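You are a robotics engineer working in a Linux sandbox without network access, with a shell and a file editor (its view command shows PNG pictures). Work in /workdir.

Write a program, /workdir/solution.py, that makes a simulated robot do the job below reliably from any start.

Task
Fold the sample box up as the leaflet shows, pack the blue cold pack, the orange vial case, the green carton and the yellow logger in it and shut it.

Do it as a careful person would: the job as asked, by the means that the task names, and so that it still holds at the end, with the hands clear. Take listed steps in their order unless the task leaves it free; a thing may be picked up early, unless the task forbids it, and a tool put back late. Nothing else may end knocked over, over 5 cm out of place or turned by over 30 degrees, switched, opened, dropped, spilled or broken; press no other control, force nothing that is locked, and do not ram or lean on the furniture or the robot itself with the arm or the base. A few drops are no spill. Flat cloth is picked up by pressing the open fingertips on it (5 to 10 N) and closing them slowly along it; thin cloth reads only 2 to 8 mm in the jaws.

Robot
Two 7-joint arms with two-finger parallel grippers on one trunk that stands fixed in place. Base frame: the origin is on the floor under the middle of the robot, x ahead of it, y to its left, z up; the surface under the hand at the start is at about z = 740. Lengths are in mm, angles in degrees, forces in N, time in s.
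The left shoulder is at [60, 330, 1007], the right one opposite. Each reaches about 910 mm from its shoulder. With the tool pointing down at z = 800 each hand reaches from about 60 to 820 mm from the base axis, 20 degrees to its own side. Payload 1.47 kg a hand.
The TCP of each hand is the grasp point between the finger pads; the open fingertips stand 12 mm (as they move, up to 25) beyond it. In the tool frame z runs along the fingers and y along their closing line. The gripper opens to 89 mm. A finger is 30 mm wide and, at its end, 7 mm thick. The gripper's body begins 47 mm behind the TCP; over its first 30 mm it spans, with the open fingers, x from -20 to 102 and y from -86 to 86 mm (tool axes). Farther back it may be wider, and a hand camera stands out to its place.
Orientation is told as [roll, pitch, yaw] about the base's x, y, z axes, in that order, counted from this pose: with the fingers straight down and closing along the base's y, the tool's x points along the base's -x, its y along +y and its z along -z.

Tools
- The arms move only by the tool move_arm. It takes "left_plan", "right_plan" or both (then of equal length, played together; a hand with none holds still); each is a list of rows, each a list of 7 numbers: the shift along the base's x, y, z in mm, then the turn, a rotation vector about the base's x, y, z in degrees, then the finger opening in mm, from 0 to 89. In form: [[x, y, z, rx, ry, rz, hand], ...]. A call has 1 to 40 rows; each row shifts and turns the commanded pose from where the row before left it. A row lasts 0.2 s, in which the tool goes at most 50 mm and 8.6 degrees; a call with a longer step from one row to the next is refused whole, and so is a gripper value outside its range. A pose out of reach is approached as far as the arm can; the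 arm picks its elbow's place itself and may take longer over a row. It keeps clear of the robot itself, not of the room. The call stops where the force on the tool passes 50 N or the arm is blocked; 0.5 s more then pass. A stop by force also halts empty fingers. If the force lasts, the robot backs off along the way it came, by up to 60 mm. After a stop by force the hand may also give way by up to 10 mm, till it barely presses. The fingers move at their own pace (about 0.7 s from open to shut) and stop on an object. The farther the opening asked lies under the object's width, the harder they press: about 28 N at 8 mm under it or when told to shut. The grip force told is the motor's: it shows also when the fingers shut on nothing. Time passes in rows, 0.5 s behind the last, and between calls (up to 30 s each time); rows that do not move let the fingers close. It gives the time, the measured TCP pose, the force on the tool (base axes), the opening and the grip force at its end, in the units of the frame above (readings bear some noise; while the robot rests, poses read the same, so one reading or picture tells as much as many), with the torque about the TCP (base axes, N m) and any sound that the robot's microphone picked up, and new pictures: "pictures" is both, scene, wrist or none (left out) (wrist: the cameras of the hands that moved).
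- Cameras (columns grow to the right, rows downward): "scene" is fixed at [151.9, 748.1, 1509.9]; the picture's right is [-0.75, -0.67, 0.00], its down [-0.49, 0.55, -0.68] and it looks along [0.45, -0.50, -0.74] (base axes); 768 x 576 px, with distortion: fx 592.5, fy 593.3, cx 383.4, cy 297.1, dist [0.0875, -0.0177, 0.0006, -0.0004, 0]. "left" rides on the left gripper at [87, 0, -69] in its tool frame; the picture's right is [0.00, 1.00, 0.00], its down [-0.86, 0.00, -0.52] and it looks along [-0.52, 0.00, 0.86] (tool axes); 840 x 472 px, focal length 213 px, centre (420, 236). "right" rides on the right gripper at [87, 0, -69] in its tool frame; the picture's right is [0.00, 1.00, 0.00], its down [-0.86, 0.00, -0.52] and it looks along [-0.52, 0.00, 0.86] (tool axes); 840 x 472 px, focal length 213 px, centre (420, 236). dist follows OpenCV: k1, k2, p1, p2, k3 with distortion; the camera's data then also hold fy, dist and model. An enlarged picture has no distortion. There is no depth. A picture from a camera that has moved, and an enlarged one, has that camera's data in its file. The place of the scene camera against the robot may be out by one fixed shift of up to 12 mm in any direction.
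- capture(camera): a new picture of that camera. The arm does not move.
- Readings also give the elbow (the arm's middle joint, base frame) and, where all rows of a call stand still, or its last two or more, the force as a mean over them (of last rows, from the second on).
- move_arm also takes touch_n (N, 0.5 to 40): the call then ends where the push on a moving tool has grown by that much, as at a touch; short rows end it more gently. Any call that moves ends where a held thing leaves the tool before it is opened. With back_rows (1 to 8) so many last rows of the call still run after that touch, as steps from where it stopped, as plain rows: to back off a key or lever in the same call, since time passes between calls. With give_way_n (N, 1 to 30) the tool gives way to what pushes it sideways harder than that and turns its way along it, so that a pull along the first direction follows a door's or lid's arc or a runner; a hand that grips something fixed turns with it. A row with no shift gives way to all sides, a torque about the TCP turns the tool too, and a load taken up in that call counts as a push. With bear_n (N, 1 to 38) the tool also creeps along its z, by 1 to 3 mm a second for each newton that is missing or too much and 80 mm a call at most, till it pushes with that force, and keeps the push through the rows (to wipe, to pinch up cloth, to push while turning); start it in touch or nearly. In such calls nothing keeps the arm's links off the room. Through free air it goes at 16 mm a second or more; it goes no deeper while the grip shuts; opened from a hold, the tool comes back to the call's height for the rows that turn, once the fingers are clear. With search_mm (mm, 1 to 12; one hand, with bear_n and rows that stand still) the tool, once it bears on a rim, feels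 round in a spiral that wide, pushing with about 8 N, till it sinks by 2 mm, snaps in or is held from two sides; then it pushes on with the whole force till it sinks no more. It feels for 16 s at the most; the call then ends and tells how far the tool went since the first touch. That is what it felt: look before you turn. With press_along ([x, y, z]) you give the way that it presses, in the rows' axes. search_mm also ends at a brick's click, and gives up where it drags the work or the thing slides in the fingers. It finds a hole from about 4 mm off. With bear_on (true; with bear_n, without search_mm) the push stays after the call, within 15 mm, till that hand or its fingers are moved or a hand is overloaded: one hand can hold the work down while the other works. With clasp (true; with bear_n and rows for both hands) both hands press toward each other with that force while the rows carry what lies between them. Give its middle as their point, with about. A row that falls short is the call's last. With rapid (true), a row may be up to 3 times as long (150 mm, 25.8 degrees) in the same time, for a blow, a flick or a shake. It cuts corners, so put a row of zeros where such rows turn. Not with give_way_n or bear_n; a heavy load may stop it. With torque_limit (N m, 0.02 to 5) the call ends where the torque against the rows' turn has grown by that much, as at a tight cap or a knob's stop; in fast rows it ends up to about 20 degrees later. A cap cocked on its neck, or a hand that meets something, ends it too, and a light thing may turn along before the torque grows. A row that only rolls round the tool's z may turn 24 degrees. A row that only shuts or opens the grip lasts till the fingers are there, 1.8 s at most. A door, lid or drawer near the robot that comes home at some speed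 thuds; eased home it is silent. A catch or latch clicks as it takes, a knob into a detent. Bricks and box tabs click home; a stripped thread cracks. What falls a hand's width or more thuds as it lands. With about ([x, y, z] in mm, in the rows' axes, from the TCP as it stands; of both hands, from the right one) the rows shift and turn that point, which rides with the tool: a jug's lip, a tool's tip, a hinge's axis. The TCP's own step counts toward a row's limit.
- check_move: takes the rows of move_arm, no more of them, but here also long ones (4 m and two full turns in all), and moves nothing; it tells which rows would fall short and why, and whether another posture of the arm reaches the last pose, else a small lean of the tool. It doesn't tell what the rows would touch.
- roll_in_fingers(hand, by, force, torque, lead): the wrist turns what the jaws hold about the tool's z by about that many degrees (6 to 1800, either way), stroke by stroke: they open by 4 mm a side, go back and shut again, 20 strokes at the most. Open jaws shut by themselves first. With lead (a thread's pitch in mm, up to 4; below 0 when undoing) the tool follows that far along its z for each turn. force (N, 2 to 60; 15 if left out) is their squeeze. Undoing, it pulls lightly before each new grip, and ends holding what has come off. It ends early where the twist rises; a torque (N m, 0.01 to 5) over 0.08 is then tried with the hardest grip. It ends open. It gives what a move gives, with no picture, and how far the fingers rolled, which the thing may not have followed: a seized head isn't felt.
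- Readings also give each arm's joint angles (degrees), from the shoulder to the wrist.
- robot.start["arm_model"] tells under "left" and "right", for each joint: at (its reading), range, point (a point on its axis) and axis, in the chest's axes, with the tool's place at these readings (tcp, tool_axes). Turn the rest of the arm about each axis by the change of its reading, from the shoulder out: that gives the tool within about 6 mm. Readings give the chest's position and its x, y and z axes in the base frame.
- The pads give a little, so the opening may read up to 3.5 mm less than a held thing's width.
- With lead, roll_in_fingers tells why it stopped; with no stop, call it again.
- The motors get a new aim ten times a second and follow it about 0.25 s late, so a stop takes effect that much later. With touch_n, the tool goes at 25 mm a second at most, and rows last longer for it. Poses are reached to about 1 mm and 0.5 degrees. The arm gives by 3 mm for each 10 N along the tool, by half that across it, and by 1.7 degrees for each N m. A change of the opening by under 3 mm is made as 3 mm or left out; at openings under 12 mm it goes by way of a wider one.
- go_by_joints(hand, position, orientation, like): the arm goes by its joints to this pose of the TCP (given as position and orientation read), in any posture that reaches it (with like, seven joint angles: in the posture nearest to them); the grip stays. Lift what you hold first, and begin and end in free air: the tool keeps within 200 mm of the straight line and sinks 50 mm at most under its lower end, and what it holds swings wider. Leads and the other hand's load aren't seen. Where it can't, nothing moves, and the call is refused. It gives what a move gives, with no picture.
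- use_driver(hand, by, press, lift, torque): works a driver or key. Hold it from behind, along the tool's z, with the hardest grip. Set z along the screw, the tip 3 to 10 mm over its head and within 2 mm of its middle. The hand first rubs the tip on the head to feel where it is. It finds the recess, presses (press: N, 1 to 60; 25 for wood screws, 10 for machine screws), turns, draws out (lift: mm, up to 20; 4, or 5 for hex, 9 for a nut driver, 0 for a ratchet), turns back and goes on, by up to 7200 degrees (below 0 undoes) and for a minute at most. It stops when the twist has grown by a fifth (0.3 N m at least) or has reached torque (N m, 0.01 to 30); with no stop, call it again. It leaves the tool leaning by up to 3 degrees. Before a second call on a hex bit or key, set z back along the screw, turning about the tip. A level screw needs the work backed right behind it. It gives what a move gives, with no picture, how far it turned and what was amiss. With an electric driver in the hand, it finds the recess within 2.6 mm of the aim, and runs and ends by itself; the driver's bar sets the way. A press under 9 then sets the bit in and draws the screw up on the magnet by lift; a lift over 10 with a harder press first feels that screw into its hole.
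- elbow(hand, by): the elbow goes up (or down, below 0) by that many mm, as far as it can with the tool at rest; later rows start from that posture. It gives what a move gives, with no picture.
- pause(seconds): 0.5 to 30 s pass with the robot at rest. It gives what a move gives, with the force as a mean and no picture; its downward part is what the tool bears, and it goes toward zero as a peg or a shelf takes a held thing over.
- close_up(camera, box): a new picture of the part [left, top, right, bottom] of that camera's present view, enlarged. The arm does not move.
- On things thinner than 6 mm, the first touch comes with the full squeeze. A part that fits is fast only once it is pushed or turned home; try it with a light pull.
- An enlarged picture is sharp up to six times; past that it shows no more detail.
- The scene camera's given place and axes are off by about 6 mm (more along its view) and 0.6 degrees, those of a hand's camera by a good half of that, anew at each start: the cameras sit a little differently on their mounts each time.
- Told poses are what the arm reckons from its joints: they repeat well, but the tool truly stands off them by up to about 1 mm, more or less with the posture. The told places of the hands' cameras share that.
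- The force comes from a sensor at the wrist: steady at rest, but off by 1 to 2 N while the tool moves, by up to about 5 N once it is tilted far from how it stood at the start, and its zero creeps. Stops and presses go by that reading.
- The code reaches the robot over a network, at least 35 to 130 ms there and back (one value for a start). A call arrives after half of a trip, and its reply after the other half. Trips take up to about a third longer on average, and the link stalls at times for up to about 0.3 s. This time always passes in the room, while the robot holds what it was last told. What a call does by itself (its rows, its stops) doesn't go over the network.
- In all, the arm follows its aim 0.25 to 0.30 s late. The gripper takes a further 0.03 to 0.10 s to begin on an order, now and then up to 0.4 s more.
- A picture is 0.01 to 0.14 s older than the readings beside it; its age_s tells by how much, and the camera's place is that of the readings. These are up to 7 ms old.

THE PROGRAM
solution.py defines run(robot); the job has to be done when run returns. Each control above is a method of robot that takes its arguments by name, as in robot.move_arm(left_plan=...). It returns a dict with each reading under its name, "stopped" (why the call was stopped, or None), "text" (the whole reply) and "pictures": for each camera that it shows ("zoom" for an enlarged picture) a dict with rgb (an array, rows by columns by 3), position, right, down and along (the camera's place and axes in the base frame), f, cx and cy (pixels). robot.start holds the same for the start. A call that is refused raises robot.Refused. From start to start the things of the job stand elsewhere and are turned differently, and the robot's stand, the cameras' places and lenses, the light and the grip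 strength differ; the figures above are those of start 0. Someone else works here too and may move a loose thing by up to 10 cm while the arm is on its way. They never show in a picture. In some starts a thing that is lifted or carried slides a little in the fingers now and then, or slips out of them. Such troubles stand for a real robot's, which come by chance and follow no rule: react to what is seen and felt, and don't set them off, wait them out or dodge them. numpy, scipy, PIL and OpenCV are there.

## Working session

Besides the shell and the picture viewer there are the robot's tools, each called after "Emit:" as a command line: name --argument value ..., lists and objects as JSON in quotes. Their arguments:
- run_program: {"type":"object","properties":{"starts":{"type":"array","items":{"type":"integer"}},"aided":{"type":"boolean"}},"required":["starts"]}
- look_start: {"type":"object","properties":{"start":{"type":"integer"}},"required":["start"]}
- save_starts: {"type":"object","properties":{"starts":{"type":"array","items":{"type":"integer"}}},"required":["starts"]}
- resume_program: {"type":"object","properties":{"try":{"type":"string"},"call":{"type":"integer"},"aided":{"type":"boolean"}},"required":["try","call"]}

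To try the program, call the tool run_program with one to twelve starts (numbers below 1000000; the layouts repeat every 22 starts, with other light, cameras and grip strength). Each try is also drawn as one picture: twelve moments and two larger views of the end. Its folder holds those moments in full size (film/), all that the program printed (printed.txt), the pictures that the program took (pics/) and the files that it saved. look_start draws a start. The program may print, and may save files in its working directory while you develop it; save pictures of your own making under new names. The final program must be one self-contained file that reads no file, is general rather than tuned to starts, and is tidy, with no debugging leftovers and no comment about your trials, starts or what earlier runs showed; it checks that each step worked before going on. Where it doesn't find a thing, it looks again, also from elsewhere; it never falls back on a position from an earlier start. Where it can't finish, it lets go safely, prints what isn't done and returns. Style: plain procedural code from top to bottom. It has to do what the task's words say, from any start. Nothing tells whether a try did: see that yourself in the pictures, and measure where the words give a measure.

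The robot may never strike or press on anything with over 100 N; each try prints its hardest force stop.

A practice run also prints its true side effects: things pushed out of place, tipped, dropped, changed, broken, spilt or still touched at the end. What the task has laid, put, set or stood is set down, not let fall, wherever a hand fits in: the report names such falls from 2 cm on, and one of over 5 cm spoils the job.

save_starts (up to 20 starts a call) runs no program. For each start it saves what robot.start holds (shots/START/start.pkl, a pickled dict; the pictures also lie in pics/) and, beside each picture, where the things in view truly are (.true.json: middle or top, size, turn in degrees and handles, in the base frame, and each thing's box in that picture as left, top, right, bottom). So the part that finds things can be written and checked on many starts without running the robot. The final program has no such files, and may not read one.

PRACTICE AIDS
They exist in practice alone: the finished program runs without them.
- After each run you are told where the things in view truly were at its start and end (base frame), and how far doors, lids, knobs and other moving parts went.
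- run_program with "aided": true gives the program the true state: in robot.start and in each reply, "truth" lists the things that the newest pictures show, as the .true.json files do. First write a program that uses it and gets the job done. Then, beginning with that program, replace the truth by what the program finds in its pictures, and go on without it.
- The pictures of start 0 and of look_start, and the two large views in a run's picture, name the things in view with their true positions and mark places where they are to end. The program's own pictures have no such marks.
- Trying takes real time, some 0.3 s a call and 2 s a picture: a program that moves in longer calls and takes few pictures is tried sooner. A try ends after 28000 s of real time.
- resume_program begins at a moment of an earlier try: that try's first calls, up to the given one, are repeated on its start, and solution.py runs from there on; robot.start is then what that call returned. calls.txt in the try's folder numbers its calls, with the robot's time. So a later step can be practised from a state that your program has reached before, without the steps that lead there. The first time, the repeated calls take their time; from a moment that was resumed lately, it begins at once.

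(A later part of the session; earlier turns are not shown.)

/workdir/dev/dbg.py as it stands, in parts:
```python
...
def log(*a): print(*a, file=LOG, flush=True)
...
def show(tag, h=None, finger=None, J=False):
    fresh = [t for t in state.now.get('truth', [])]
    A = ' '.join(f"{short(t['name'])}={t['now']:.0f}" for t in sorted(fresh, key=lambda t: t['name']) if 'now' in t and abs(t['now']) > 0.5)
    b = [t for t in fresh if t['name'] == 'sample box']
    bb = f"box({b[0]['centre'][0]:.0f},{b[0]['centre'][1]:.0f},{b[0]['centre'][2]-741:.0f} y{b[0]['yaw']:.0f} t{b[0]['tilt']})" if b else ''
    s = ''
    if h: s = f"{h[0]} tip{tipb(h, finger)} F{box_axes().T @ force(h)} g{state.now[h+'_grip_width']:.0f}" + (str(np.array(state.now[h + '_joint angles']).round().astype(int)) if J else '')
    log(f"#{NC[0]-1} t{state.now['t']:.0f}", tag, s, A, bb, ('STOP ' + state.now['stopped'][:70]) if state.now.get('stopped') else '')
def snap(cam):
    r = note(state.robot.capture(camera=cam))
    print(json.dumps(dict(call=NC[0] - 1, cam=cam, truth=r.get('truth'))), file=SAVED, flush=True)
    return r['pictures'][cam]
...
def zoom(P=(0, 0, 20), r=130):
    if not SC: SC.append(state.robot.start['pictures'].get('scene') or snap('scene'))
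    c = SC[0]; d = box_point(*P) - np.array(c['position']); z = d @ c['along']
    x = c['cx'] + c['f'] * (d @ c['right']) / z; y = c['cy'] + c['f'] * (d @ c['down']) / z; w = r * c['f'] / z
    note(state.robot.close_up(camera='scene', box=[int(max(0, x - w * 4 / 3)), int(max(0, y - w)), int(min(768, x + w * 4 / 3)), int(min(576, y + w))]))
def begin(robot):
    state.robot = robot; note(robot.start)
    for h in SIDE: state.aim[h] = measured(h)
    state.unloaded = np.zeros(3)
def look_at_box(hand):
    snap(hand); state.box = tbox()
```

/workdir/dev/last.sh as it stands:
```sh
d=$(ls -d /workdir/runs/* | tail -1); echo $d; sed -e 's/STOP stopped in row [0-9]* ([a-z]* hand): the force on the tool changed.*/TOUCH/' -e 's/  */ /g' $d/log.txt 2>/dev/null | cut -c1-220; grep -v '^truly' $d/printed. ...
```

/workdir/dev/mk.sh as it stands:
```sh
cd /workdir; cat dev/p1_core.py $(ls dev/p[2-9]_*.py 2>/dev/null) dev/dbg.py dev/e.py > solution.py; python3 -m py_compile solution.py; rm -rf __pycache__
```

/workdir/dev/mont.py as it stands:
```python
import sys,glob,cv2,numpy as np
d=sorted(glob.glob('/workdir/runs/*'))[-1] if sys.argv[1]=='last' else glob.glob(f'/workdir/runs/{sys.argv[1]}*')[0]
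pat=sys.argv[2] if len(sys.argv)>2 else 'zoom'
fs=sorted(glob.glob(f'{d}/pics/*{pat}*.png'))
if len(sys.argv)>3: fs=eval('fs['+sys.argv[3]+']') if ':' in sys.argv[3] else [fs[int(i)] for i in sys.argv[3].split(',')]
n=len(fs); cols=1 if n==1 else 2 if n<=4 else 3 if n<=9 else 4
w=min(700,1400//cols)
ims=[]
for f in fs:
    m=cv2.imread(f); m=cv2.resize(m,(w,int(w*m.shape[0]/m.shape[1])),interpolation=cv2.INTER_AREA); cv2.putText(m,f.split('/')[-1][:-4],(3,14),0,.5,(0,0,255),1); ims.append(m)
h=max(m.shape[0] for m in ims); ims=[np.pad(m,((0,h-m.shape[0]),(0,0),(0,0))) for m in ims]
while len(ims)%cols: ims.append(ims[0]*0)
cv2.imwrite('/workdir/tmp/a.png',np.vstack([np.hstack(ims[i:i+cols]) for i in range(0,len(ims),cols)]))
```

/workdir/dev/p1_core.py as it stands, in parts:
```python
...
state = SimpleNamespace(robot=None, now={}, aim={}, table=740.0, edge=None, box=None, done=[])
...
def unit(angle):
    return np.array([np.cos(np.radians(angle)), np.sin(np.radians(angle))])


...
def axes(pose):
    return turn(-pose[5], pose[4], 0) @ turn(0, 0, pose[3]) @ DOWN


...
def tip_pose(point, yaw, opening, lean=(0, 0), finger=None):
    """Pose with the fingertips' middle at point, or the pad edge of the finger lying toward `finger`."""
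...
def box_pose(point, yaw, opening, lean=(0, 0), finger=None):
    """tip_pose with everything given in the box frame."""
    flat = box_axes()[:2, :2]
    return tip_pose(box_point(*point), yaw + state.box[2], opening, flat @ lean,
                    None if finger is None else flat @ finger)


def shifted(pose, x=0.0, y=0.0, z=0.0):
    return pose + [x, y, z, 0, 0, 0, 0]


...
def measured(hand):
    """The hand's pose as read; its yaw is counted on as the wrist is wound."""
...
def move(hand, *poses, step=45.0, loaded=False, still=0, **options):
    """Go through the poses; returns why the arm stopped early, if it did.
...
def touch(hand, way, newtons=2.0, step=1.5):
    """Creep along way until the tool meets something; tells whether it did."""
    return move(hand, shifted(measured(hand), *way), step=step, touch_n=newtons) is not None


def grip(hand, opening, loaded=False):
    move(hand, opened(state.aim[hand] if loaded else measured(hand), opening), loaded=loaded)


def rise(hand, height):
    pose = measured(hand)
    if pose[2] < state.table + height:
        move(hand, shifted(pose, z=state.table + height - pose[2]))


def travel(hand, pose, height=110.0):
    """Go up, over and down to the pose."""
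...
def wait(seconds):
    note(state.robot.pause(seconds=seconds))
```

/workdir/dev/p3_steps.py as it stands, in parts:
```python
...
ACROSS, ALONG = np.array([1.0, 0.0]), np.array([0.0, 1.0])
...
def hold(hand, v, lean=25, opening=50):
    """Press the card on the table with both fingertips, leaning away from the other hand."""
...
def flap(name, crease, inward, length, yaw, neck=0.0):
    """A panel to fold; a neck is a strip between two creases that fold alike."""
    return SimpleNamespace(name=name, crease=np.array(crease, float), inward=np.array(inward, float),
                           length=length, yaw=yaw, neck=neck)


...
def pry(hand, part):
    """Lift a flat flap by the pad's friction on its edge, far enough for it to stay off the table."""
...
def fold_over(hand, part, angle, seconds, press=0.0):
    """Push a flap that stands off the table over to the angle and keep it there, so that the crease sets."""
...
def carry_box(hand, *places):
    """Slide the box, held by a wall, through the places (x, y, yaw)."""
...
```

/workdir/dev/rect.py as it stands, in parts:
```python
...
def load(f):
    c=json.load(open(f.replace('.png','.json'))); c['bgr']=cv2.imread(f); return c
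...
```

View /workdir/tmp/leaf_b.png

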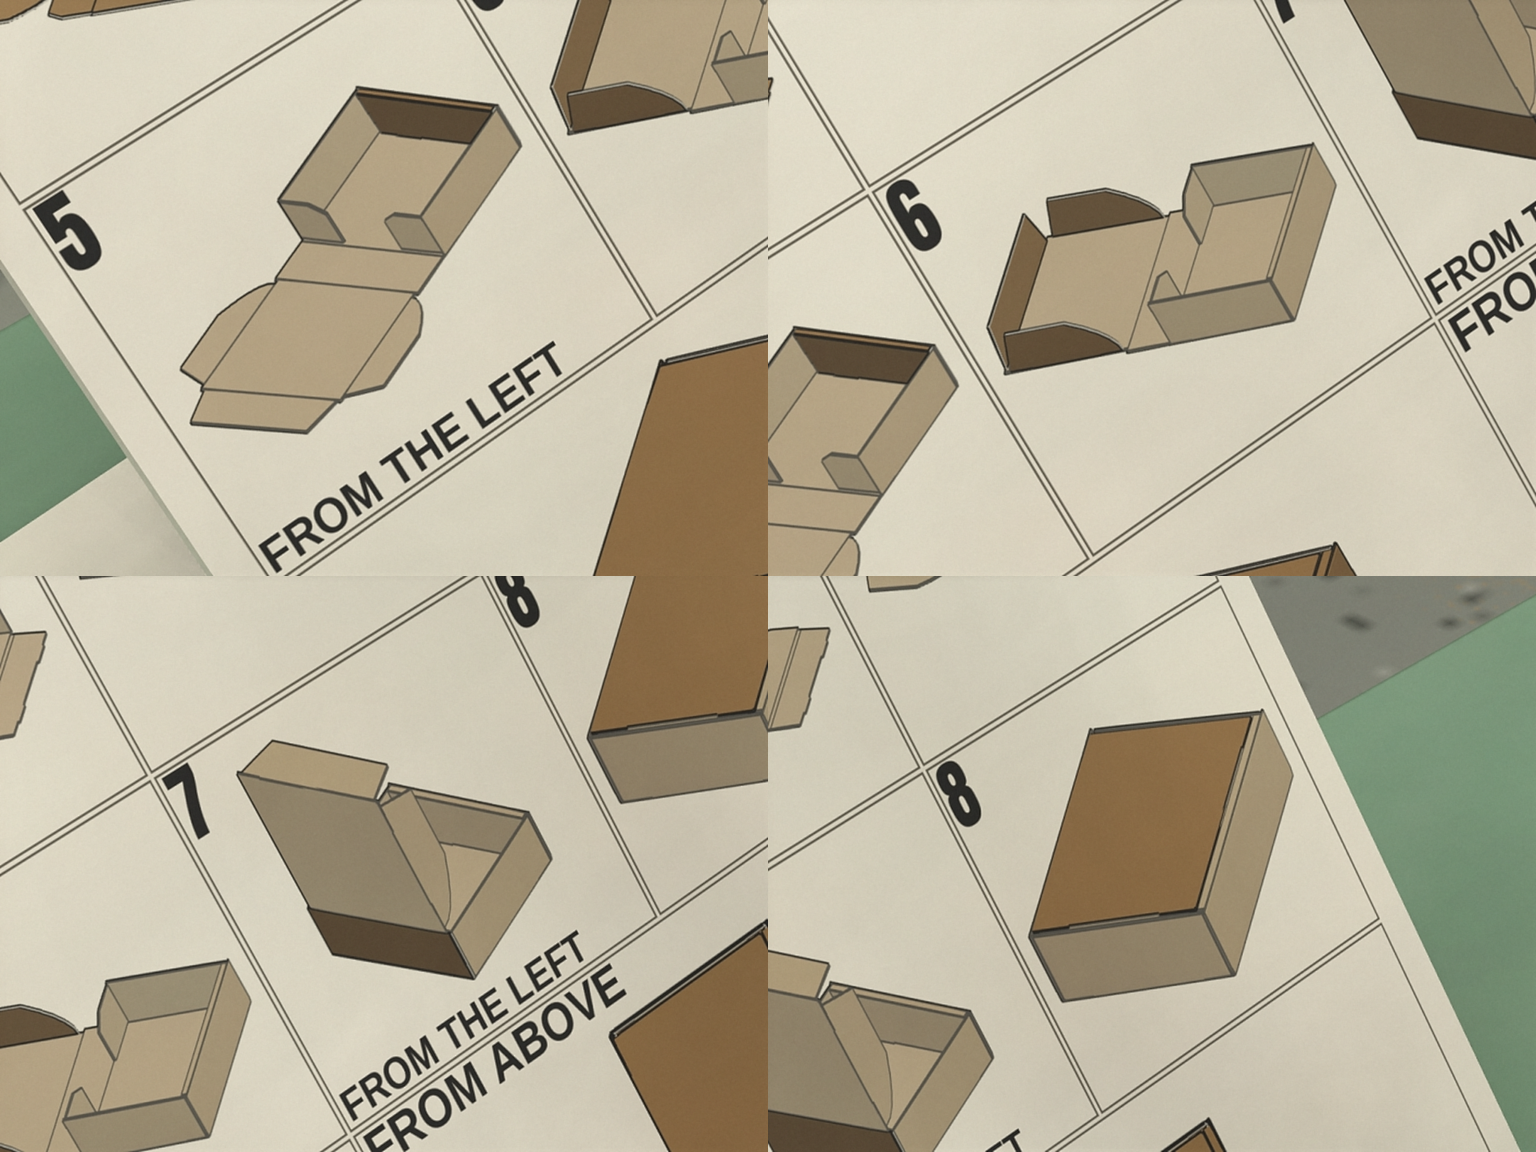

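```bash
cd /workdir && python3 -c "
import json
for t in json.load(open('shots/2/pics/000_scene.true.json'))['things']: print(t)
" | cut -c1-500
```

```text
{'name': 'sample box', 'centre': [575.0, 99.0, 741.0], 'size': [203.0, 163.0, 3.0], 'yaw': 14.0, 'tilt': 0, 'foot_top_z': [740.0, 743.0], 'box': [328, 300, 436, 368]}
{'name': 'blue cold pack', 'centre': [610.0, -240.0, 750.0], 'size': [85.0, 50.0, 20.0], 'yaw': -127.0, 'tilt': 0, 'foot_top_z': [740.0, 760.0]}
{'name': 'sample box inside', 'top': [575.0, 101.0, 743.0], 'size': [176.0, 126.0], 'yaw': 14.0}
{'name': 'orange vial case', 'centre': [466.0, -117.0, 751.0], 'size': [80.0, 40.0, 22.0], 'yaw': 153.0, 'tilt': 0, 'foot_top_z': [740.0, 762.0], 'box': [454, 280, 487, 309]}
{'name': 'green carton', 'centre': [722.0, -162.0, 751.0], 'size': [75.0, 35.0, 22.0], 'yaw': -172.0, 'tilt': 0, 'foot_top_z': [740.0, 762.0], 'box': [374, 238, 405, 259]}
{'name': 'yellow logger', 'centre': [777.0, -251.0, 749.0], 'size': [34.0, 62.0, 18.0], 'yaw': -8.0, 'tilt': 0, 'foot_top_z': [740.0, 758.0], 'box': [378, 216, 402, 235]}
{'name': 'sample box left back ear', 'centre': [425.0, 173.0, 741.0], 'handles': [[430.0, 198.0, 741.0]], 'moves': 'turns', 'axis': [0.97, 0.24, 0.0], 'pivot': [432.0, 144.0, 741.0], 'now': 0.0, 'shut_open': [90.0, 0.0], 'box': [408, 368, 437, 392]}
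{'name': 'sample box left side', 'centre': [451.0, 69.0, 741.0], 'moves': 'turns', 'axis': [-0.24, 0.97, 0.0], 'pivot': [477.0, 75.0, 741.0], 'now': 0.0, 'shut_open': [90.0, 0.0], 'box': [415, 320, 457, 373]}
{'name': 'sample box back wall', 'centre': [550.0, 204.0, 741.0], 'moves': 'turns', 'axis': [0.97, 0.24, 0.0], 'pivot': [556.0, 179.0, 741.0], 'now': -0.0, 'shut_open': [90.0, 0.0], 'box': [319, 347, 414, 386]}
{'name': 'sample box left lid wing', 'centre': [410.0, 280.0, 741.0], 'handles': [[391.0, 288.0, 741.0]], 'moves': 'turns', 'axis': [-0.24, 0.97, 0.0], 'pivot': [431.0, 281.0, 741.0], 'now': 0.0, 'shut_open': [90.0, 0.0], 'box': [383, 387, 418, 438]}
{'name': 'sample box lid', 'centre': [525.0, 304.0, 741.0], 'moves': 'turns', 'axis': [0.97, 0.24, 0.0], 'pivot': [543.0, 230.0, 741.0], 'now': -0.0, 'shut_open': [90.0, 0.0], 'box': [292, 363, 406, 440]}
{'name': 'sample box left front ear', 'centre': [477.0, -36.0, 741.0], 'handles': [[493.0, -55.0, 741.0]], 'moves': 'turns', 'axis': [-0.97, -0.24, 0.0], 'pivot': [469.0, -7.0, 741.0], 'now': -0.0, 'shut_open': [90.0, 0.0], 'box': [437, 304, 460, 325]}
{'name': 'sample box front wall', 'centre': [601.0, -6.0, 741.0], 'moves': 'turns', 'axis': [-0.97, -0.24, 0.0], 'pivot': [595.0, 20.0, 741.0], 'now': -0.0, 'shut_open': [90.0, 0.0], 'box': [354, 286, 442, 319]}
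{'name': 'sample box wall top', 'centre': [609.0, -35.0, 741.0], 'moves': 'turns', 'axis': [-0.97, -0.24, 0.0], 'pivot': [608.0, -31.0, 741.0], 'now': -0.0, 'shut_open': [90.0, 0.0], 'box': [362, 286, 441, 304]}
{'name': 'sample box right back ear', 'centre': [674.0, 234.0, 741.0], 'handles': [[664.0, 255.0, 741.0]], 'moves': 'turns', 'axis': [0.97, 0.24, 0.0], 'pivot': [682.0, 206.0, 741.0], 'now': 0.0, 'shut_open': [90.0, 0.0], 'box': [301, 341, 327, 364]}
{'name': 'sample box lid flap', 'centre': [501.0, 400.0, 741.0], 'handles': [[498.0, 414.0, 741.0]], 'moves': 'turns', 'axis': [0.97, 0.24, 0.0], 'pivot': [507.0, 379.0, 741.0], 'now': 0.0, 'shut_open': [90.0, 0.0], 'box': [291, 416, 379, 456]}
```

```bash
cd /workdir && cat runs/024_start2/log.txt | cut -c1-250; cat > dev/e.py <<'EOF'
def run(robot):
    begin(robot); look_at_box('right'); log(state.box); log(list(state.now.keys()))
    for u in (0, 55, -55):
        travel('right', box_pose((u, -76, 70), -180, 0), height=100)
        touch('right', (0, 0, -20), 3); show('touch', 'right')
        move('right', still=5, bear_n=20); show('press', 'right'); log(state.now['text'][:600] if u == 0 else '')
        snap('right'); show('pressed', 'right')
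        rise('right', 110); snap('right'); show('free')
    zoom((0, -80, 30), 100)
EOF
sh dev/mk.sh
```

```text
#2 t230 roll r tip[  1.3 -83.2  19.6] F[ 1.2 -3.1  8.2] g30 fwall=90 inner=51 Lbear=92 Lfear=92 Lside=90 Rbear=91 Rfear=92 Rside=90 wall top=98 box(510,174,0 y0 t0) 
   grip 4.4
#3 t232 roll r tip[  0.8 -83.3  12.1] F[ 1.3 -0.4 -0.3] g27 fwall=90 inner=60 Lbear=92 Lfear=91 Lside=90 Rbear=91 Rfear=91 Rside=90 wall top=98 box(510,174,0 y0 t0) STOP stopped in row 4 (right hand): the held thing left the tool; the comma
   grip 4.1
#4 t233 roll r tip[  0.5 -84.   12. ] F[2.4 1.7 0.1] g24 fwall=89 inner=65 Lbear=92 Lfear=90 Lside=90 Rbear=91 Rfear=90 Rside=90 wall top=96 box(510,174,0 y0 t0) 
   grip 14.6
#5 t234 roll r tip[  0.6 -83.9  13.5] F[2.2 1.6 0.1] g21 bwall=1 fwall=89 inner=81 Lbear=92 Lfear=90 Lside=90 Rbear=91 Rfear=90 Rside=90 wall top=84 box(510,174,1 y0 t1) 
   grip 22.9
#6 t236 roll r tip[ -0.3 -84.4  12.7] F[1.6 1.8 1.7] g10 fwall=90 inner=109 Lbear=92 Lfear=90 Lside=90 Rbear=91 Rfear=90 Rside=88 wall top=71 box(510,173,0 y0 t0) 
   grip 22.6
#7 t238 roll r tip[ -0.3 -84.2  12.6] F[1.4 0.4 2.5] g9 fwall=90 inner=109 Lbear=92 Lfear=90 Lside=90 Rbear=91 Rfear=90 Rside=88 wall top=71 box(510,173,0 y0 t0) 
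   grip 22.2
#8 t239 roll r tip[ -0.3 -84.4  11.9] F[ 4.7  5.2 -1.2] g13 fwall=90 inner=108 Lbear=92 Lfear=90 Lside=90 Rbear=91 Rfear=90 Rside=88 wall top=70 box(510,173,0 y0 t0) 
   grip 27.7
#13 t242 rolled  fwall=90 inner=103 Lbear=92 Lfear=90 Lside=90 Rbear=91 Rfear=90 Rside=89 wall top=76 box(510,173,0 y0 t0) 
```

Emit:
resume_program --try "024_start2" --call 117 --aided true

```text
start 2: the program ran to its end; ended at 265 s after 21 calls; force stops 0; side effects: sendout is still touched; picture: runs/025_start2/film.png
truly, at the start (base frame, mm): sample box middle [575.0, 99.0, 741.0], turned 14.0 degrees; blue cold pack middle [610.0, -240.0, 750.0], turned -127.0 degrees; sample box inside top [575.0, 101.0, 743.0], turned 14.0 degrees; orange vial case middle [466.0, -117.0, 751.0], turned 153.0 degrees; green carton middle [722.0, -162.0, 751.0], turned -172.0 degrees; yellow logger middle [777.0, -251.0, 749.0], turned -8.0 degrees; sample box left back ear middle [425.0, 173.0, 741.0], turned to 0.0 degrees (shut 90.0, open 0.0); sample box left side middle [451.0, 69.0, 741.0], turned to 0.0 degrees (shut 90.0, open 0.0); sample box back wall middle [550.0, 204.0, 741.0], turned to -0.0 degrees (shut 90.0, open 0.0); sample box left lid wing middle [410.0, 280.0, 741.0], turned to 0.0 degrees (shut 90.0, open 0.0); sample box lid middle [525.0, 304.0, 741.0], turned to -0.0 degrees (shut 90.0, open 0.0); sample box left front ear middle [477.0, -36.0, 741.0], turned to -0.0 degrees (shut 90.0, open 0.0); sample box front wall middle [601.0, -6.0, 741.0], turned to -0.0 degrees (shut 90.0, open 0.0); sample box wall top middle [609.0, -35.0, 741.0], turned to -0.0 degrees (shut 90.0, open 0.0); sample box right back ear middle [674.0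, 234.0, 741.0], turned to 0.0 degrees (shut 90.0, open 0.0); sample box lid flap middle [501.0, 400.0, 741.0], turned to 0.0 degrees (shut 90.0, open 0.0)
truly, at the end (base frame, mm): sample box middle [510.0, 173.0, 741.0], turned 0.0 degrees; sample box inside top [510.0, 175.0, 743.0], turned 0.0 degrees; orange vial case middle [466.0, -117.0, 751.0], turned 153.0 degrees; green carton middle [722.0, -162.0, 751.0], turned -172.0 degrees; yellow logger middle [777.0, -251.0, 749.0], turned -8.0 degrees; sample box back wall middle [511.0, 281.0, 741.0], turned to 0.0 degrees (shut 90.0, open 0.0); sample box wall top middle [509.0, 95.0, 795.0], turned to 89.3 degrees (shut 90.0, open 0.0); sample box left back ear middle [438.0, 251.0, 768.0], turned to 92.2 degrees (shut 90.0, open 0.0); sample box right back ear middle [583.0, 250.0, 768.0], turned to 91.2 degrees (shut 90.0, open 0.0); sample box inner wall middle [509.0, 98.0, 769.0], turned to 90.0 degrees (shut 90.0, open 0.0); sample box front wall middle [509.0, 91.0, 768.0], turned to 89.5 degrees (shut 90.0, open 0.0); sample box left side middle [408.0, 174.0, 768.0], turned to 90.3 degrees (shut 90.0, open 0.0); sample box right side middle [612.0, 172.0, 768.0], turned to 89.2 degrees (shut 90.0, open 0.0); sample box lid middle [511.0, 384.0, 741.0], turned to -0.0 degrees (shut 90.0, open 0.0); sample box left lid wing middle [394.0, 389.0, 742.0], turned to 0.0 degrees (shut 90.0, open 0.0); sample box right lid wing middle [629.0, 387.0, 742.0], turned to 0.2 degrees (shut 90.0, open 0.0)
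truly, parts that move: sample box left back ear turns from 90 (shut) to 0 (open) degrees: 0 at the start, 0 to 92.2 on the way, 92.2 at the end; sample box left side turns from 90 (shut) to 0 (open) degrees: 0 at the start, 0 to 90.3 on the way, 90.3 at the end; sample box back wall turns from 90 (shut) to 0 (open) degrees: -0 at the start, -0 to 0.6 on the way, 0 at the end; sample box left lid wing turns from 90 (shut) to 0 (open) degrees: 0 at the start, 0 to 0 on the way, 0 at the end; sample box lid turns from 90 (shut) to 0 (open) degrees: -0 at the start, -0 to -0 on the way, -0 at the end; sample box left front ear turns from 90 (shut) to 0 (open) degrees: -0 at the start, -0 to -0 on the way, -0 at the end; sample box front wall turns from 90 (shut) to 0 (open) degrees: -0 at the start, -0 to 90.6 on the way, 89.5 at the end; sample box wall top turns from 90 (shut) to 0 (open) degrees: -0 at the start, -0 to 97.9 on the way, 89.3 at the end
```

```bash
cd /workdir && sh dev/last.sh
```

```text
/workdir/runs/025_start2
[510. 173. -0.4]
['stopped', 'text', 't', 'left_position', 'left_orientation', 'left_ft_force', 'left_still pressing with', 'left_torque', 'left_grip_width', 'left_finger_force', 'left_joint angles', 'left_elbow', 'right_position', 'righ
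 SOUND 3 heard: click, click
#3 t247 touch r tip[ 0.1 -75.2 56.8] F[-0. 0.4 0.4] g0 fwall=90 inner=99 Lbear=92 Lside=90 Rbear=91 Rfear=90 Rside=89 wall top=81 box(510,173,0 y0 t0) TOUCH
#4 t249 press r tip[ 0.4 -74. 55.3] F[-8.7 -5.8 20.2] g0 fwall=90 inner=92 Lbear=92 Lside=90 Rbear=91 Rfear=91 Rside=89 wall top=87 box(510,173,0 y0 t0) 
t: 248.6
left_position: [507.2, 235.5, 768.8]
left_orientation: [1.9, -11.4, -90.5]
left_ft_force: [0.1, 2.2, 34.0]
left_mean force: [0.12, 2.23, 33.86]
left_still pressing with: 34
left_torque: [0.39, -0.07, -0.07]
left_grip_width: 32.3
left_finger_force: 8.4
left_joint angles: [4.2, 17.1, 5.0, 133.9, 21.3, 27.1, 80.0]
left_elbow: [195.0, 315.1, 1272.0]
right_position: [509.8, 98.7, 820.3]
right_orientation: [-0.6, 0.2, 179.7]
right_ft_force: [-8.7, -5.7, 20.2]
right_mean force: [-6.44, -4.25, 15.51]
right_torque: [-0.23, 0.26, -0.01]
right_grip_width: 0.0
right_finger_force: 22.5
right_joint
#5 t249 pressed r tip[ 0.4 -74. 55.3] F[-8.7 -5.8 20.2] g0 fwall=90 inner=92 Lbear=92 Lside=90 Rbear=91 Rfear=91 Rside=89 wall top=87 box(510,173,0 y0 t0) 
#7 t250 free fwall=90 inner=91 Lbear=92 Lside=90 Rbear=91 Rfear=90 Rside=89 wall top=88 box(510,173,0 y0 t0) 
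#9 t255 touch r tip[ 54.1 -75.7 55.7] F[0.1 0.2 0.7] g0 fwall=90 inner=91 Lbear=92 Lside=90 Rbear=91 Rfear=90 Rside=89 wall top=88 box(510,173,0 y0 t0) TOUCH
#10 t256 press r tip[ 54.7 -73.8 55. ] F[-7.3 -5.6 20. ] g0 fwall=90 inner=90 Lbear=92 Lside=90 Rbear=91 Rfear=90 Rside=89 wall top=89 box(510,173,0 y0 t0) 

#11 t256 pressed r tip[ 54.7 -73.8 55. ] F[-7.3 -5.6 20. ] g0 fwall=90 inner=90 Lbear=92 Lside=90 Rbear=91 Rfear=90 Rside=89 wall top=89 box(510,173,0 y0 t0) 
#13 t257 free fwall=90 inner=90 Lbear=92 Lside=90 Rbear=91 Rside=89 wall top=89 box(510,173,0 y0 t0) 
#15 t262 touch r tip[-55. -75.4 55.6] F[-0.1 -0. 0.6] g0 fwall=90 inner=90 Lbear=92 Lside=90 Rbear=91 Rside=89 wall top=89 box(510,173,0 y0 t0) TOUCH
#16 t264 press r tip[-54.6 -74.1 55. ] F[-7.7 -7.7 21.1] g0 fwall=91 inner=90 Lbear=92 Lside=90 Rbear=91 Rside=89 wall top=89 box(510,173,0 y0 t0) 

#17 t264 pressed r tip[-54.6 -74.1 55. ] F[-7.7 -7.7 21.1] g0 fwall=91 inner=90 Lbear=92 Lside=90 Rbear=91 Rside=89 wall top=89 box(510,173,0 y0 t0) 
#19 t265 free fwall=90 inner=90 Lbear=92 Lside=90 Rbear=91 Rside=89 wall top=89 box(510,173,0 y0 t0) 
```

```bash
cd /workdir
cat > dev/e.py <<'EOF'
def run(robot):
    begin(robot); look_at_box('right'); log(state.box); log(list(state.now.keys()))
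    rise('left', 150); travel('left', tip_pose([520, 420, 930], 270, 89))
    travel('right', box_pose((0, -78, 30), -180, 35), height=100)
    grip('right', 0); show('pinch', 'right')
    carry_box('right', (510, 70, 0)); show('carried', 'right')
    grip('right', 35); rise('right', 120); look_at_box('right'); show('there')
    hold('right', 165); show('hold', 'right', J=True)
    for sign in (-1, 1):
        part = flap("wing", (97 * sign, 245), -sign * ACROSS, 43.5, 270)
        pry('left', part)
        fold_over('left', part, 170, 8)
        look_at_box('left'); show('wing done', 'left')
    zoom((0, 200, 30), 150)
    part = flap("flap", (0, 288), -ALONG, 43, 180)
    pry('left', part)
    fold_over('left', part, 170, 8)
    look_at_box('left'); show('flap done', 'left')
    zoom((0, 200, 30), 150)
EOF
sh dev/mk.sh; tail -3 runs/025_start2/calls.txt
```

```text
136 265.1 s capture
137 265.2 s capture
138 265.3 s close_up
```

Emit:
resume_program --try "025_start2" --call 138 --aided true

```text
start 2: the program ran to its end; ended at 385 s after 51 calls; force stops 0; side effects: sendout lid is still touched; picture: runs/026_start2/film.png
truly, at the start (base frame, mm): sample box middle [575.0, 99.0, 741.0], turned 14.0 degrees; blue cold pack middle [610.0, -240.0, 750.0], turned -127.0 degrees; sample box inside top [575.0, 101.0, 743.0], turned 14.0 degrees; orange vial case middle [466.0, -117.0, 751.0], turned 153.0 degrees; green carton middle [722.0, -162.0, 751.0], turned -172.0 degrees; yellow logger middle [777.0, -251.0, 749.0], turned -8.0 degrees; sample box left back ear middle [425.0, 173.0, 741.0], turned to 0.0 degrees (shut 90.0, open 0.0); sample box left side middle [451.0, 69.0, 741.0], turned to 0.0 degrees (shut 90.0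, open 0.0); sample box back wall middle [550.0, 204.0, 741.0], turned to -0.0 degrees (shut 90.0, open 0.0); sample box left lid wing middle [410.0, 280.0, 741.0], turned to 0.0 degrees (shut 90.0, open 0.0); sample box lid middle [525.0, 304.0, 741.0], turned to -0.0 degrees (shut 90.0, open 0.0); sample box left front ear middle [477.0, -36.0, 741.0], turned to -0.0 degrees (shut 90.0, open 0.0); sample box front wall middle [601.0, -6.0, 741.0], turned to -0.0 degrees (shut 90.0, open 0.0); sample box wall top middle [609.0, -35.0, 741.0], turned to -0.0 degrees (shut 90.0, open 0.0); sample box right back ear middle [674.0, 234.0, 741.0], turned to 0.0 degrees (shut 90.0, open 0.0); sample box lid flap middle [501.0, 400.0, 741.0], turned to 0.0 degrees (shut 90.0, open 0.0)
truly, at the end (base frame, mm): sample box middle [509.0, 74.0, 742.0], turned 0.0 degrees; sample box inside top [509.0, 75.0, 743.0], turned 0.0 degrees; green carton middle [722.0, -162.0, 751.0], turned -172.0 degrees; yellow logger middle [777.0, -251.0, 749.0], turned -8.0 degrees; sample box back wall middle [510.0, 182.0, 741.0], turned to -0.1 degrees (shut 90.0, open 0.0); sample box lid middle [510.0, 285.0, 741.0], turned to 0.1 degrees (shut 90.0, open 0.0); sample box lid flap middle [511.0, 358.0, 763.0], turned to 99.7 degrees (shut 90.0, open 0.0); sample box left back ear middle [437.0, 151.0, 768.0], turned to 92.0 degrees (shut 90.0, open 0.0); sample box left lid wing middle [416.0, 289.0, 762.0], turned to 98.3 degrees (shut 90.0, open 0.0); sample box right back ear middle [582.0, 151.0, 768.0], turned to 91.1 degrees (shut 90.0, open 0.0); sample box right lid wing middle [605.0, 288.0, 762.0], turned to 96.7 degrees (shut 90.0, open 0.0); sample box left side middle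 [408.0, 74.0, 768.0], turned to 90.3 degrees (shut 90.0, open 0.0); sample box right side middle [611.0, 73.0, 768.0], turned to 89.2 degrees (shut 90.0, open 0.0); sample box inner wall middle [508.0, -1.0, 769.0], turned to 90.9 degrees (shut 90.0, open 0.0); sample box wall top middle [508.0, -5.0, 795.0], turned to 88.3 degrees (shut 90.0, open 0.0); leaflet middle [925.0, 175.0, 873.0], turned -81.0 degrees
truly, parts that move: sample box left back ear turns from 90 (shut) to 0 (open) degrees: 0 at the start, 0 to 92.2 on the way, 92 at the end; sample box left side turns from 90 (shut) to 0 (open) degrees: 0 at the start, 0 to 90.3 on the way, 90.3 at the end; sample box back wall turns from 90 (shut) to 0 (open) degrees: -0 at the start, -0.1 to 0.1 on the way, -0.1 at the end; sample box left lid wing turns from 90 (shut) to 0 (open) degrees: 0 at the start, -2 to 164.7 on the way, 98.3 at the end; sample box lid turns from 90 (shut) to 0 (open) degrees: -0 at the start, -0.1 to 0.3 on the way, 0.1 at the end; sample box left front ear turns from 90 (shut) to 0 (open) degrees: -0 at the start, -0 to -0 on the way, -0 at the end; sample box front wall turns from 90 (shut) to 0 (open) degrees: -0 at the start, -0 to 90.6 on the way, 89.5 at the end; sample box wall top turns from 90 (shut) to 0 (open) degrees: -0 at the start, -0 to 89.5 on the way, 88.3 at the end
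```

```bash
cd /workdir && sh dev/last.sh; python3 dev/mont.py last zoom
```

```text
/workdir/runs/026_start2
[510. 173. -0.4]
['stopped', 'text', 't', 'left_position', 'left_orientation', 'left_ft_force', 'left_still pressing with', 'left_torque', 'left_grip_width', 'left_finger_force', 'left_joint angles', 'left_elbow', 'right_position', 'righ
#5 t273 pinch r tip[ -0.4 -77.6 29.4] F[0.1 0.1 0.3] g10 fwall=90 inner=91 Lbear=92 Lside=90 Rbear=91 Rside=89 wall top=90 box(506,174,1 y0 t0) 
#6 t274 carried r tip[ -0.5 -77.9 31.2] F[ 0. -0.1 0.1] g10 fwall=90 inner=91 Lbear=92 Lside=90 Rbear=91 Rside=89 wall top=90 box(506,71,2 y0 t0) 
#9 t277 there fwall=90 inner=91 Lbear=92 Lside=90 Rbear=91 Rside=89 wall top=88 box(506,71,1 y0 t0) 
#12 t287 hold r tip[ 4.1 167.3 9.5] F[-6.5 -8.1 30.2] g52[ 49 52 -2 79 34 34 112] inner=91 Lbear=92 Lside=90 Rbear=91 Rside=89 box(508,73,1 y0 t0) 
#18 t297 edge l tip[-141.5 245.3 -1.1] F[-10.8 1.9 5.2] g89 inner=91 Lbear=92 Lwing=-2 Lside=90 Rbear=91 Rside=89 box(508,73,1 y0 t0) 
#19 t300 top l tip[-131.9 246.1 24.8] F[-11.8 2.2 2.6] g89 inner=91 Lbear=92 Lwing=33 Lside=90 Rbear=91 Rside=89 box(508,73,1 y-1 t0) 
#21 t309 over l tip[-66.2 244.4 11.1] F[-0.1 -1.1 4.1] g30 inner=91 Lbear=92 Lwing=164 Lside=90 Rbear=91 Rside=89 box(508,73,1 y-1 t0) 
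#24 t320 wing done l tip[-86.9 244. 91.5] F[ 0.1 0.3 -0.3] g30 inner=91 Lbear=92 Lwing=98 Lside=90 Rbear=91 Rside=89 box(508,73,1 y-1 t0) 
#30 t329 edge l tip[141.4 245.6 1.3] F[10.6 0.5 0.5] g89 inner=91 Lbear=92 Lwing=98 Lside=90 Rbear=91 Rwing=2 Rside=89 box(509,73,1 y-1 t0) 
#31 t332 top l tip[129.6 246.1 29.5] F[9. 1.4 2.1] g89 inner=91 Lbear=92 Lwing=98 Lside=90 Rbear=91 Rwing=41 Rside=89 box(509,74,1 y0 t0) 
#33 t341 over l tip[ 69.3 244. 12. ] F[0.2 0.1 4.4] g30 inner=91 Lbear=92 Lwing=98 Lside=90 Rbear=91 Rwing=161 Rside=89 box(509,74,1 y0 t0) 
#36 t352 wing done l tip[ 84.4 242.6 92. ] F[ 0.5 0.2 -0.9] g30 inner=91 Lbear=92 Lwing=98 Lside=90 Rbear=91 Rwing=97 Rside=89 box(509,74,1 y0 t0) 
#44 t362 edge l tip[ 0.9 332.2 0.6] F[0.1 9.7 0.3] g89 fwall=90 inner=91 Lbear=92 Lwing=98 Lside=90 Rbear=91 Rwing=97 Rside=89 wall top=88 box(509,74,1 y0 t0) 
#45 t365 top l tip[ 1. 321.6 29.1] F[-0.3 10.5 3.5] g89 fwall=90 inner=91 Lbear=92 Lwing=98 Lside=90 flap=40 Rbear=91 Rwing=97 Rside=89 wall top=88 box(509,74,1 y0 t0) 
#47 t374 over l tip[ 0.4 260.3 9.7] F[-0.7 1. 3.8] g30 fwall=90 inner=91 Lbear=92 Lwing=98 Lside=90 flap=166 Rbear=91 Rwing=97 Rside=89 wall top=88 box(509,74,1 y0 t0) 
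#50 t385 flap done l tip[ -0.2 275.6 90.5] F[ 0.1 0.3 -0.3] g30 fwall=90 inner=91 Lbear=92 Lwing=98 Lside=90 flap=100 Rbear=91 Rwing=97 Rside=89 wall top=88 box(509,74,1 y0 t0) 
```

```bash
cd /workdir
cat > dev/e.py <<'EOF'
def lid_point(total, radius, off=0.0):
    """(v, z) of a point on the lid; the back wall rises first."""
    hinge = np.array([81.5, 1.5]) + 53 * unit(min(total, 90))
    return hinge + radius * unit(total) + off * unit(total - 90)
def run(robot):
    begin(robot); look_at_box('left'); log(state.box); log(list(state.now.keys())[10:])
    rise('right', 130); look_at_box('right')
    grab = box_pose((-101.5, -30, 40), -270, 35, -45 * ALONG)
    travel('right', grab, height=130); grip('right', 0); show('pinch', 'right', J=True)
    def at_flap(total, opening):
        v, z = lid_point(total, 153.5, -22)
        return box_pose((0, v - 4, z), 180, opening, -(total + 5) * ALONG)
    travel('left', at_flap(0, 35), height=110); grip('left', 0); show('pinch', 'left', J=True)
    move('left', *[at_flap(a, 0) for a in np.linspace(0, 45, 10)], still=2); show('lifted', 'left', J=True)
    zoom((0, 100, 60), 200)
    move('left', *[at_flap(a, 0) for a in (38, 30, 22)], loaded=True); grip('left', 45); rise('left', 220); look_at_box('left'); show('free', 'left')
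    def push(total):
        v, z = lid_point(total, 120, np.interp(total, [0, 50, 140, 180], [25, 15, 2, 8]))
        return box_pose((0, v, max(z, 22)), 270, 50, np.interp(total, [90, 150], [40, 20]) * ALONG)
    travel('left', shifted(push(15), y=70), height=200)
    for a, b in ((15, 60), (60, 100), (100, 135)):
        move('left', *[push(t) for t in np.arange(a, b + 1, 5)], still=2); show('push', 'left', J=True)
        zoom((0, 50, 80), 200)
    grip('right', 30); move('right', shifted(measured('right'), 0, -80, 60)); snap('right'); show('R off')
    for a, b in ((135, 160), (160, 170), (170, 180)):
        move('left', *[push(t) for t in np.arange(a, b + 1, 2.5)], still=2); snap('right'); show('push', 'left')
        zoom((0, 0, 50), 130)
    move('left', still=6, bear_n=15, press_along=[0, 0, -1]); snap('right'); show('press', 'left')
    rise('left', 200); wait(3); snap('right'); show('free'); zoom((0, 0, 50), 130)
EOF
sh dev/mk.sh; tail -1 runs/026_start2/calls.txt
```

```text
189 385.4 s close_up
```

Emit:
resume_program --try "026_start2" --call 189 --aided true

```text
start 2: the program ran to its end; ended at 434 s after 39 calls; force stops 0; side effects: none; picture: runs/027_start2/film.png
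truly, at the start (base frame, mm): sample box middle [575.0, 99.0, 741.0], turned 14.0 degrees; blue cold pack middle [610.0, -240.0, 750.0], turned -127.0 degrees; sample box inside top [575.0, 101.0, 743.0], turned 14.0 degrees; orange vial case middle [466.0, -117.0, 751.0], turned 153.0 degrees; green carton middle [722.0, -162.0, 751.0], turned -172.0 degrees; yellow logger middle [777.0, -251.0, 749.0], turned -8.0 degrees; sample box left back ear middle [425.0, 173.0, 741.0], turned to 0.0 degrees (shut 90.0, open 0.0); sample box left side middle [451.0, 69.0, 741.0], turned to 0.0 degrees (shut 90.0, open 0.0); sample box back wall middle [550.0, 204.0, 741.0], turned to -0.0 degrees (shut 90.0, open 0.0); sample box left lid wing middle [410.0, 280.0, 741.0], turned to 0.0 degrees (shut 90.0, open 0.0); sample box lid middle [525.0, 304.0, 741.0], turned to -0.0 degrees (shut 90.0, open 0.0); sample box left front ear middle [477.0, -36.0, 741.0], turned to -0.0 degrees (shut 90.0, open 0.0); sample box front wall middle [601.0, -6.0, 741.0], turned to -0.0 degrees (shut 90.0, open 0.0); sample box wall top middle [609.0, -35.0, 741.0], turned to -0.0 degrees (shut 90.0, open 0.0); sample box right back ear middle [674.0, 234.0, 741.0], turned to 0.0 degrees (shut 90.0, open 0.0); sample box lid flap middle [501.0, 400.0, 741.0], turned to 0.0 degrees (shut 90.0, open 0.0)
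truly, at the end (base frame, mm): sample box middle [505.0, 69.0, 741.0], turned 0.0 degrees; blue cold pack middle [610.0, -240.0, 750.0], turned -127.0 degrees; sample box inside top [505.0, 70.0, 743.0], turned 0.0 degrees; orange vial case middle [466.0, -117.0, 751.0], turned 153.0 degrees; green carton middle [722.0, -162.0, 751.0], turned -172.0 degrees; yellow logger middle [777.0, -251.0, 749.0], turned -8.0 degrees; sample box wall top middle [505.0, -10.0, 795.0], turned to 88.3 degrees (shut 90.0, open 0.0); sample box front wall middle [505.0, -13.0, 768.0], turned to 89.5 degrees (shut 90.0, open 0.0); sample box inner wall middle [505.0, -6.0, 769.0], turned to 90.9 degrees (shut 90.0, open 0.0); sample box left side middle [404.0, 68.0, 768.0], turned to 90.4 degrees (shut 90.0, open 0.0); sample box right front ear middle [578.0, -10.0, 768.0], turned to 89.6 degrees (shut 90.0, open 0.0); sample box right side middle [607.0, 69.0, 768.0], turned to 89.2 degrees (shut 90.0, open 0.0); sample box left back ear middle [433.0, 146.0, 768.0], turned to 92.0 degrees (shut 90.0, open 0.0); sample box right back ear middle [578.0, 146.0, 768.0], turned to 91.0 degrees (shut 90.0, open 0.0); sample box back wall middle [505.0, 177.0, 744.0], turned to 6.2 degrees (shut 90.0, open 0.0); sample box lid middle [505.0, 279.0, 752.0], turned to -2.7 degrees (shut 90.0, open 0.0)
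truly, parts that move: sample box left back ear turns from 90 (shut) to 0 (open) degrees: 0 at the start, 0 to 92.2 on the way, 92 at the end; sample box left side turns from 90 (shut) to 0 (open) degrees: 0 at the start, 0 to 90.4 on the way, 90.4 at the end; sample box back wall turns from 90 (shut) to 0 (open) degrees: -0 at the start, -0.1 to 35.3 on the way, 6.2 at the end; sample box left lid wing turns from 90 (shut) to 0 (open) degrees: 0 at the start, -2 to 164.7 on the way, 98.2 at the end; sample box lid turns from 90 (shut) to 0 (open) degrees: -0 at the start, -2.7 to 13.8 on the way, -2.7 at the end; sample box left front ear turns from 90 (shut) to 0 (open) degrees: -0 at the start, -0 to -0 on the way, -0 at the end; sample box front wall turns from 90 (shut) to 0 (open) degrees: -0 at the start, -0 to 89.5 on the way, 89.5 at the end; sample box wall top turns from 90 (shut) to 0 (open) degrees: -0 at the start, -0 to 89.5 on the way, 88.3 at the end
```

```bash
cd /workdir && sh dev/last.sh; python3 dev/mont.py last zoom
```

```text
/workdir/runs/027_start2
[509. 74. -0.4]
['left_elbow', 'right_position', 'right_orientation', 'right_ft_force', 'right_still pressing with', 'right_torque', 'right_grip_width', 'right_finger_force', 'right_joint angles', 'right_elbow', 'chest position', 'chest
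#5 t390 pinch r tip[-100.7 -29. 38.8] F[-0.3 -0.8 -0.2] g3[ 28 16 9 135 92 33 42] fwall=90 inner=91 Lbear=92 Lwing=98 Lside=90 flap=100 Rbear=91 Rwing=97 Rside=89 wall top=88 box(506,69,1 y0 t0) 
#7 t394 pinch l tip[ -0.8 284.7 22.8] F[0.2 2.5 0. ] g3[-11 14 10 133 -14 34 10] fwall=90 inner=91 Lbear=92 Lwing=98 Lside=90 flap=96 Rbear=91 Rwing=97 Rside=89 wall top=88 box(506,68,1 y0 t0) 
#8 t397 lifted l tip[ 0. 207.6 163. ] F[-0.1 2. -0.1] g3[ 16 18 15 111 -45 87 49] bwall=35 fwall=90 inner=91 Lbear=92 Lwing=98 Lside=90 lid=14 flap=91 Rbear=91 Rwing=97 Rside=89 wall top=88 box(505,68,1 y0 t0) 
#14 t401 free l tip[ -0. 258.8 198.6] F[ 0.2 -0.1 -0.3] g45 bwall=7 fwall=90 inner=91 Lbear=92 Lwing=98 Lside=90 lid=-2 flap=94 Rside=89 wall top=88 box(505,69,1 y0 t0) 
#16 t410 push l tip[ -0.1 180.3 145.3] F[ 0.2 0.4 -0.2] g50[ -9 6 0 127 45 63 55] bwall=6 fwall=90 inner=91 Lbear=92 Lwing=98 Lside=90 lid=-3 flap=100 Rwing=97 wall top=88 box(505,69,1 y0 t0) 
#18 t413 push l tip[ -0.2 67.5 174.2] F[-0.1 0.4 0. ] g50[ 0 2 8 127 46 55 70] bwall=6 fwall=90 inner=91 Lbear=92 Lwing=98 Lside=90 lid=-3 Rbear=91 Rside=89 wall top=88 box(505,69,1 y0 t0) 
#20 t415 push l tip[ 0.5 -1.7 141.8] F[ 0.1 0.5 -0.3] g50[ 9 7 14 124 32 43 90] bwall=6 fwall=90 inner=91 Lbear=92 Lwing=98 Lside=90 lid=-3 Rbear=91 Rside=89 wall top=88 box(505,69,1 y0 t0) 
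#24 t418 R off bwall=6 fwall=90 inner=91 Lbear=92 Lside=90 lid=-3 Rbear=91 Rfear=90 Rside=89 wall top=88 box(505,69,0 y0 t0) 
#26 t421 push l tip[ -0.1 -29.2 100.2] F[-0.1 0.5 -0.4] g50 bwall=6 fwall=90 inner=91 Lbear=92 Lside=90 lid=-3 Rbear=91 Rfear=90 Rside=89 wall top=88 box(505,69,0 y0 t0) 
#29 t424 push l tip[ -0.1 -35.4 80.9] F[-0.1 0.4 -0.3] g50 bwall=6 fwall=90 inner=91 Lbear=92 Lside=90 lid=-3 Rbear=91 Rfear=90 Rside=89 wall top=88 box(505,69,0 y0 t0) 
#32 t426 push l tip[ 0.2 -38.3 63.1] F[ 0.2 0.1 -0.3] g50 bwall=6 fwall=90 inner=91 Lbear=92 Lside=90 lid=-3 Rbear=91 Rfear=90 Rside=89 wall top=88 box(505,69,0 y0 t0) 
#35 t428 press l tip[ -0. -38.8 27. ] F[-0.2 0.3 -0.2] g50 bwall=6 fwall=90 inner=91 Lbear=92 Lside=90 lid=-3 Rbear=91 Rfear=90 Rside=89 wall top=88 box(505,69,0 y0 t0) 
#38 t433 free bwall=6 fwall=90 inner=91 Lbear=92 Lside=90 lid=-3 Rbear=91 Rfear=90 Rside=89 wall top=88 box(505,69,0 y0 t0) 
```

View /workdir/tmp/a.png

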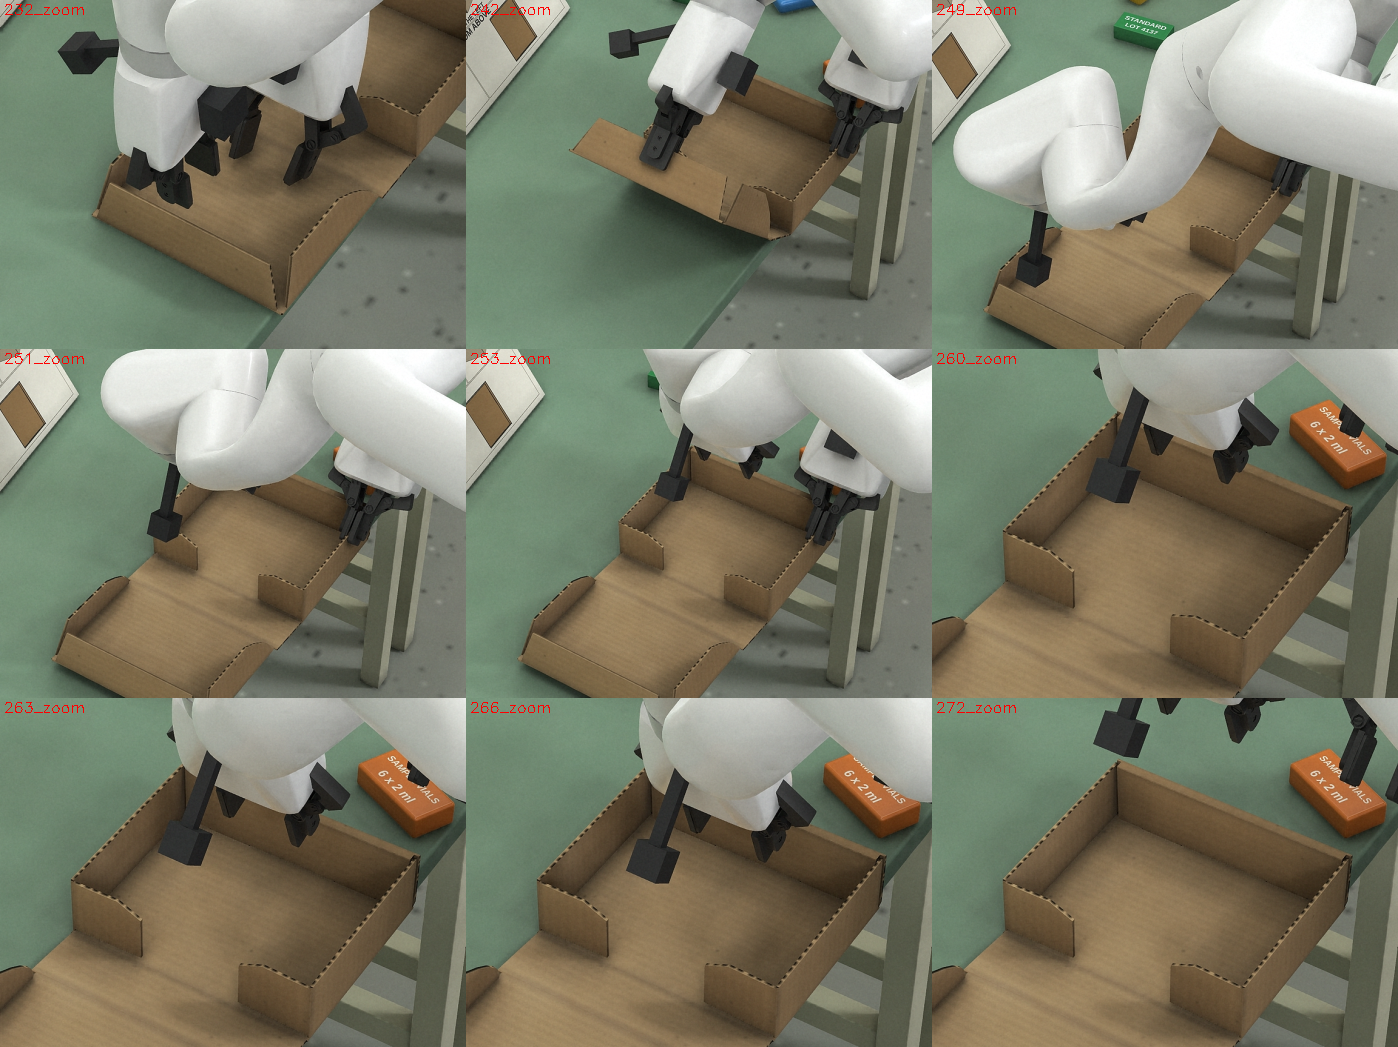

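```bash
cd /workdir && python3 - <<'EOF'
s=open('dev/e.py').read()
a=s.index("    def at_flap"); b=s.index("    def push")
s=s[:a]+'''    def at_wing(total, opening):
        v, z = lid_point(total, 100, -24)
        return box_pose((94, v, z), 270, opening, (30 - total) * ALONG + [-8, 0])
    travel('left', at_wing(0, 35), height=130); grip('left', 0); show('pinch', 'left', J=True)
    move('left', *[at_wing(a, 0) for a in np.linspace(0, 85, 18)], still=2); show('lifted', 'left', J=True)
    zoom((0, 100, 60), 200); wait(5)
    move('left', *[at_wing(a, 0) for a in np.linspace(80, 40, 9)], loaded=True); show('back', 'left'); grip('left', 35)
    move('left', shifted(measured('left'), *(-70 * axes(measured('left'))[:, 2]))); rise('left', 260); look_at_box('left'); show('free', 'left')
'''+s[b:]
s=s.replace("shifted(push(15), y=70), height=200","shifted(push(15), y=70), height=240")
open('dev/e.py','w').write(s)
EOF
sh dev/mk.sh
```

```text
(no output)
```

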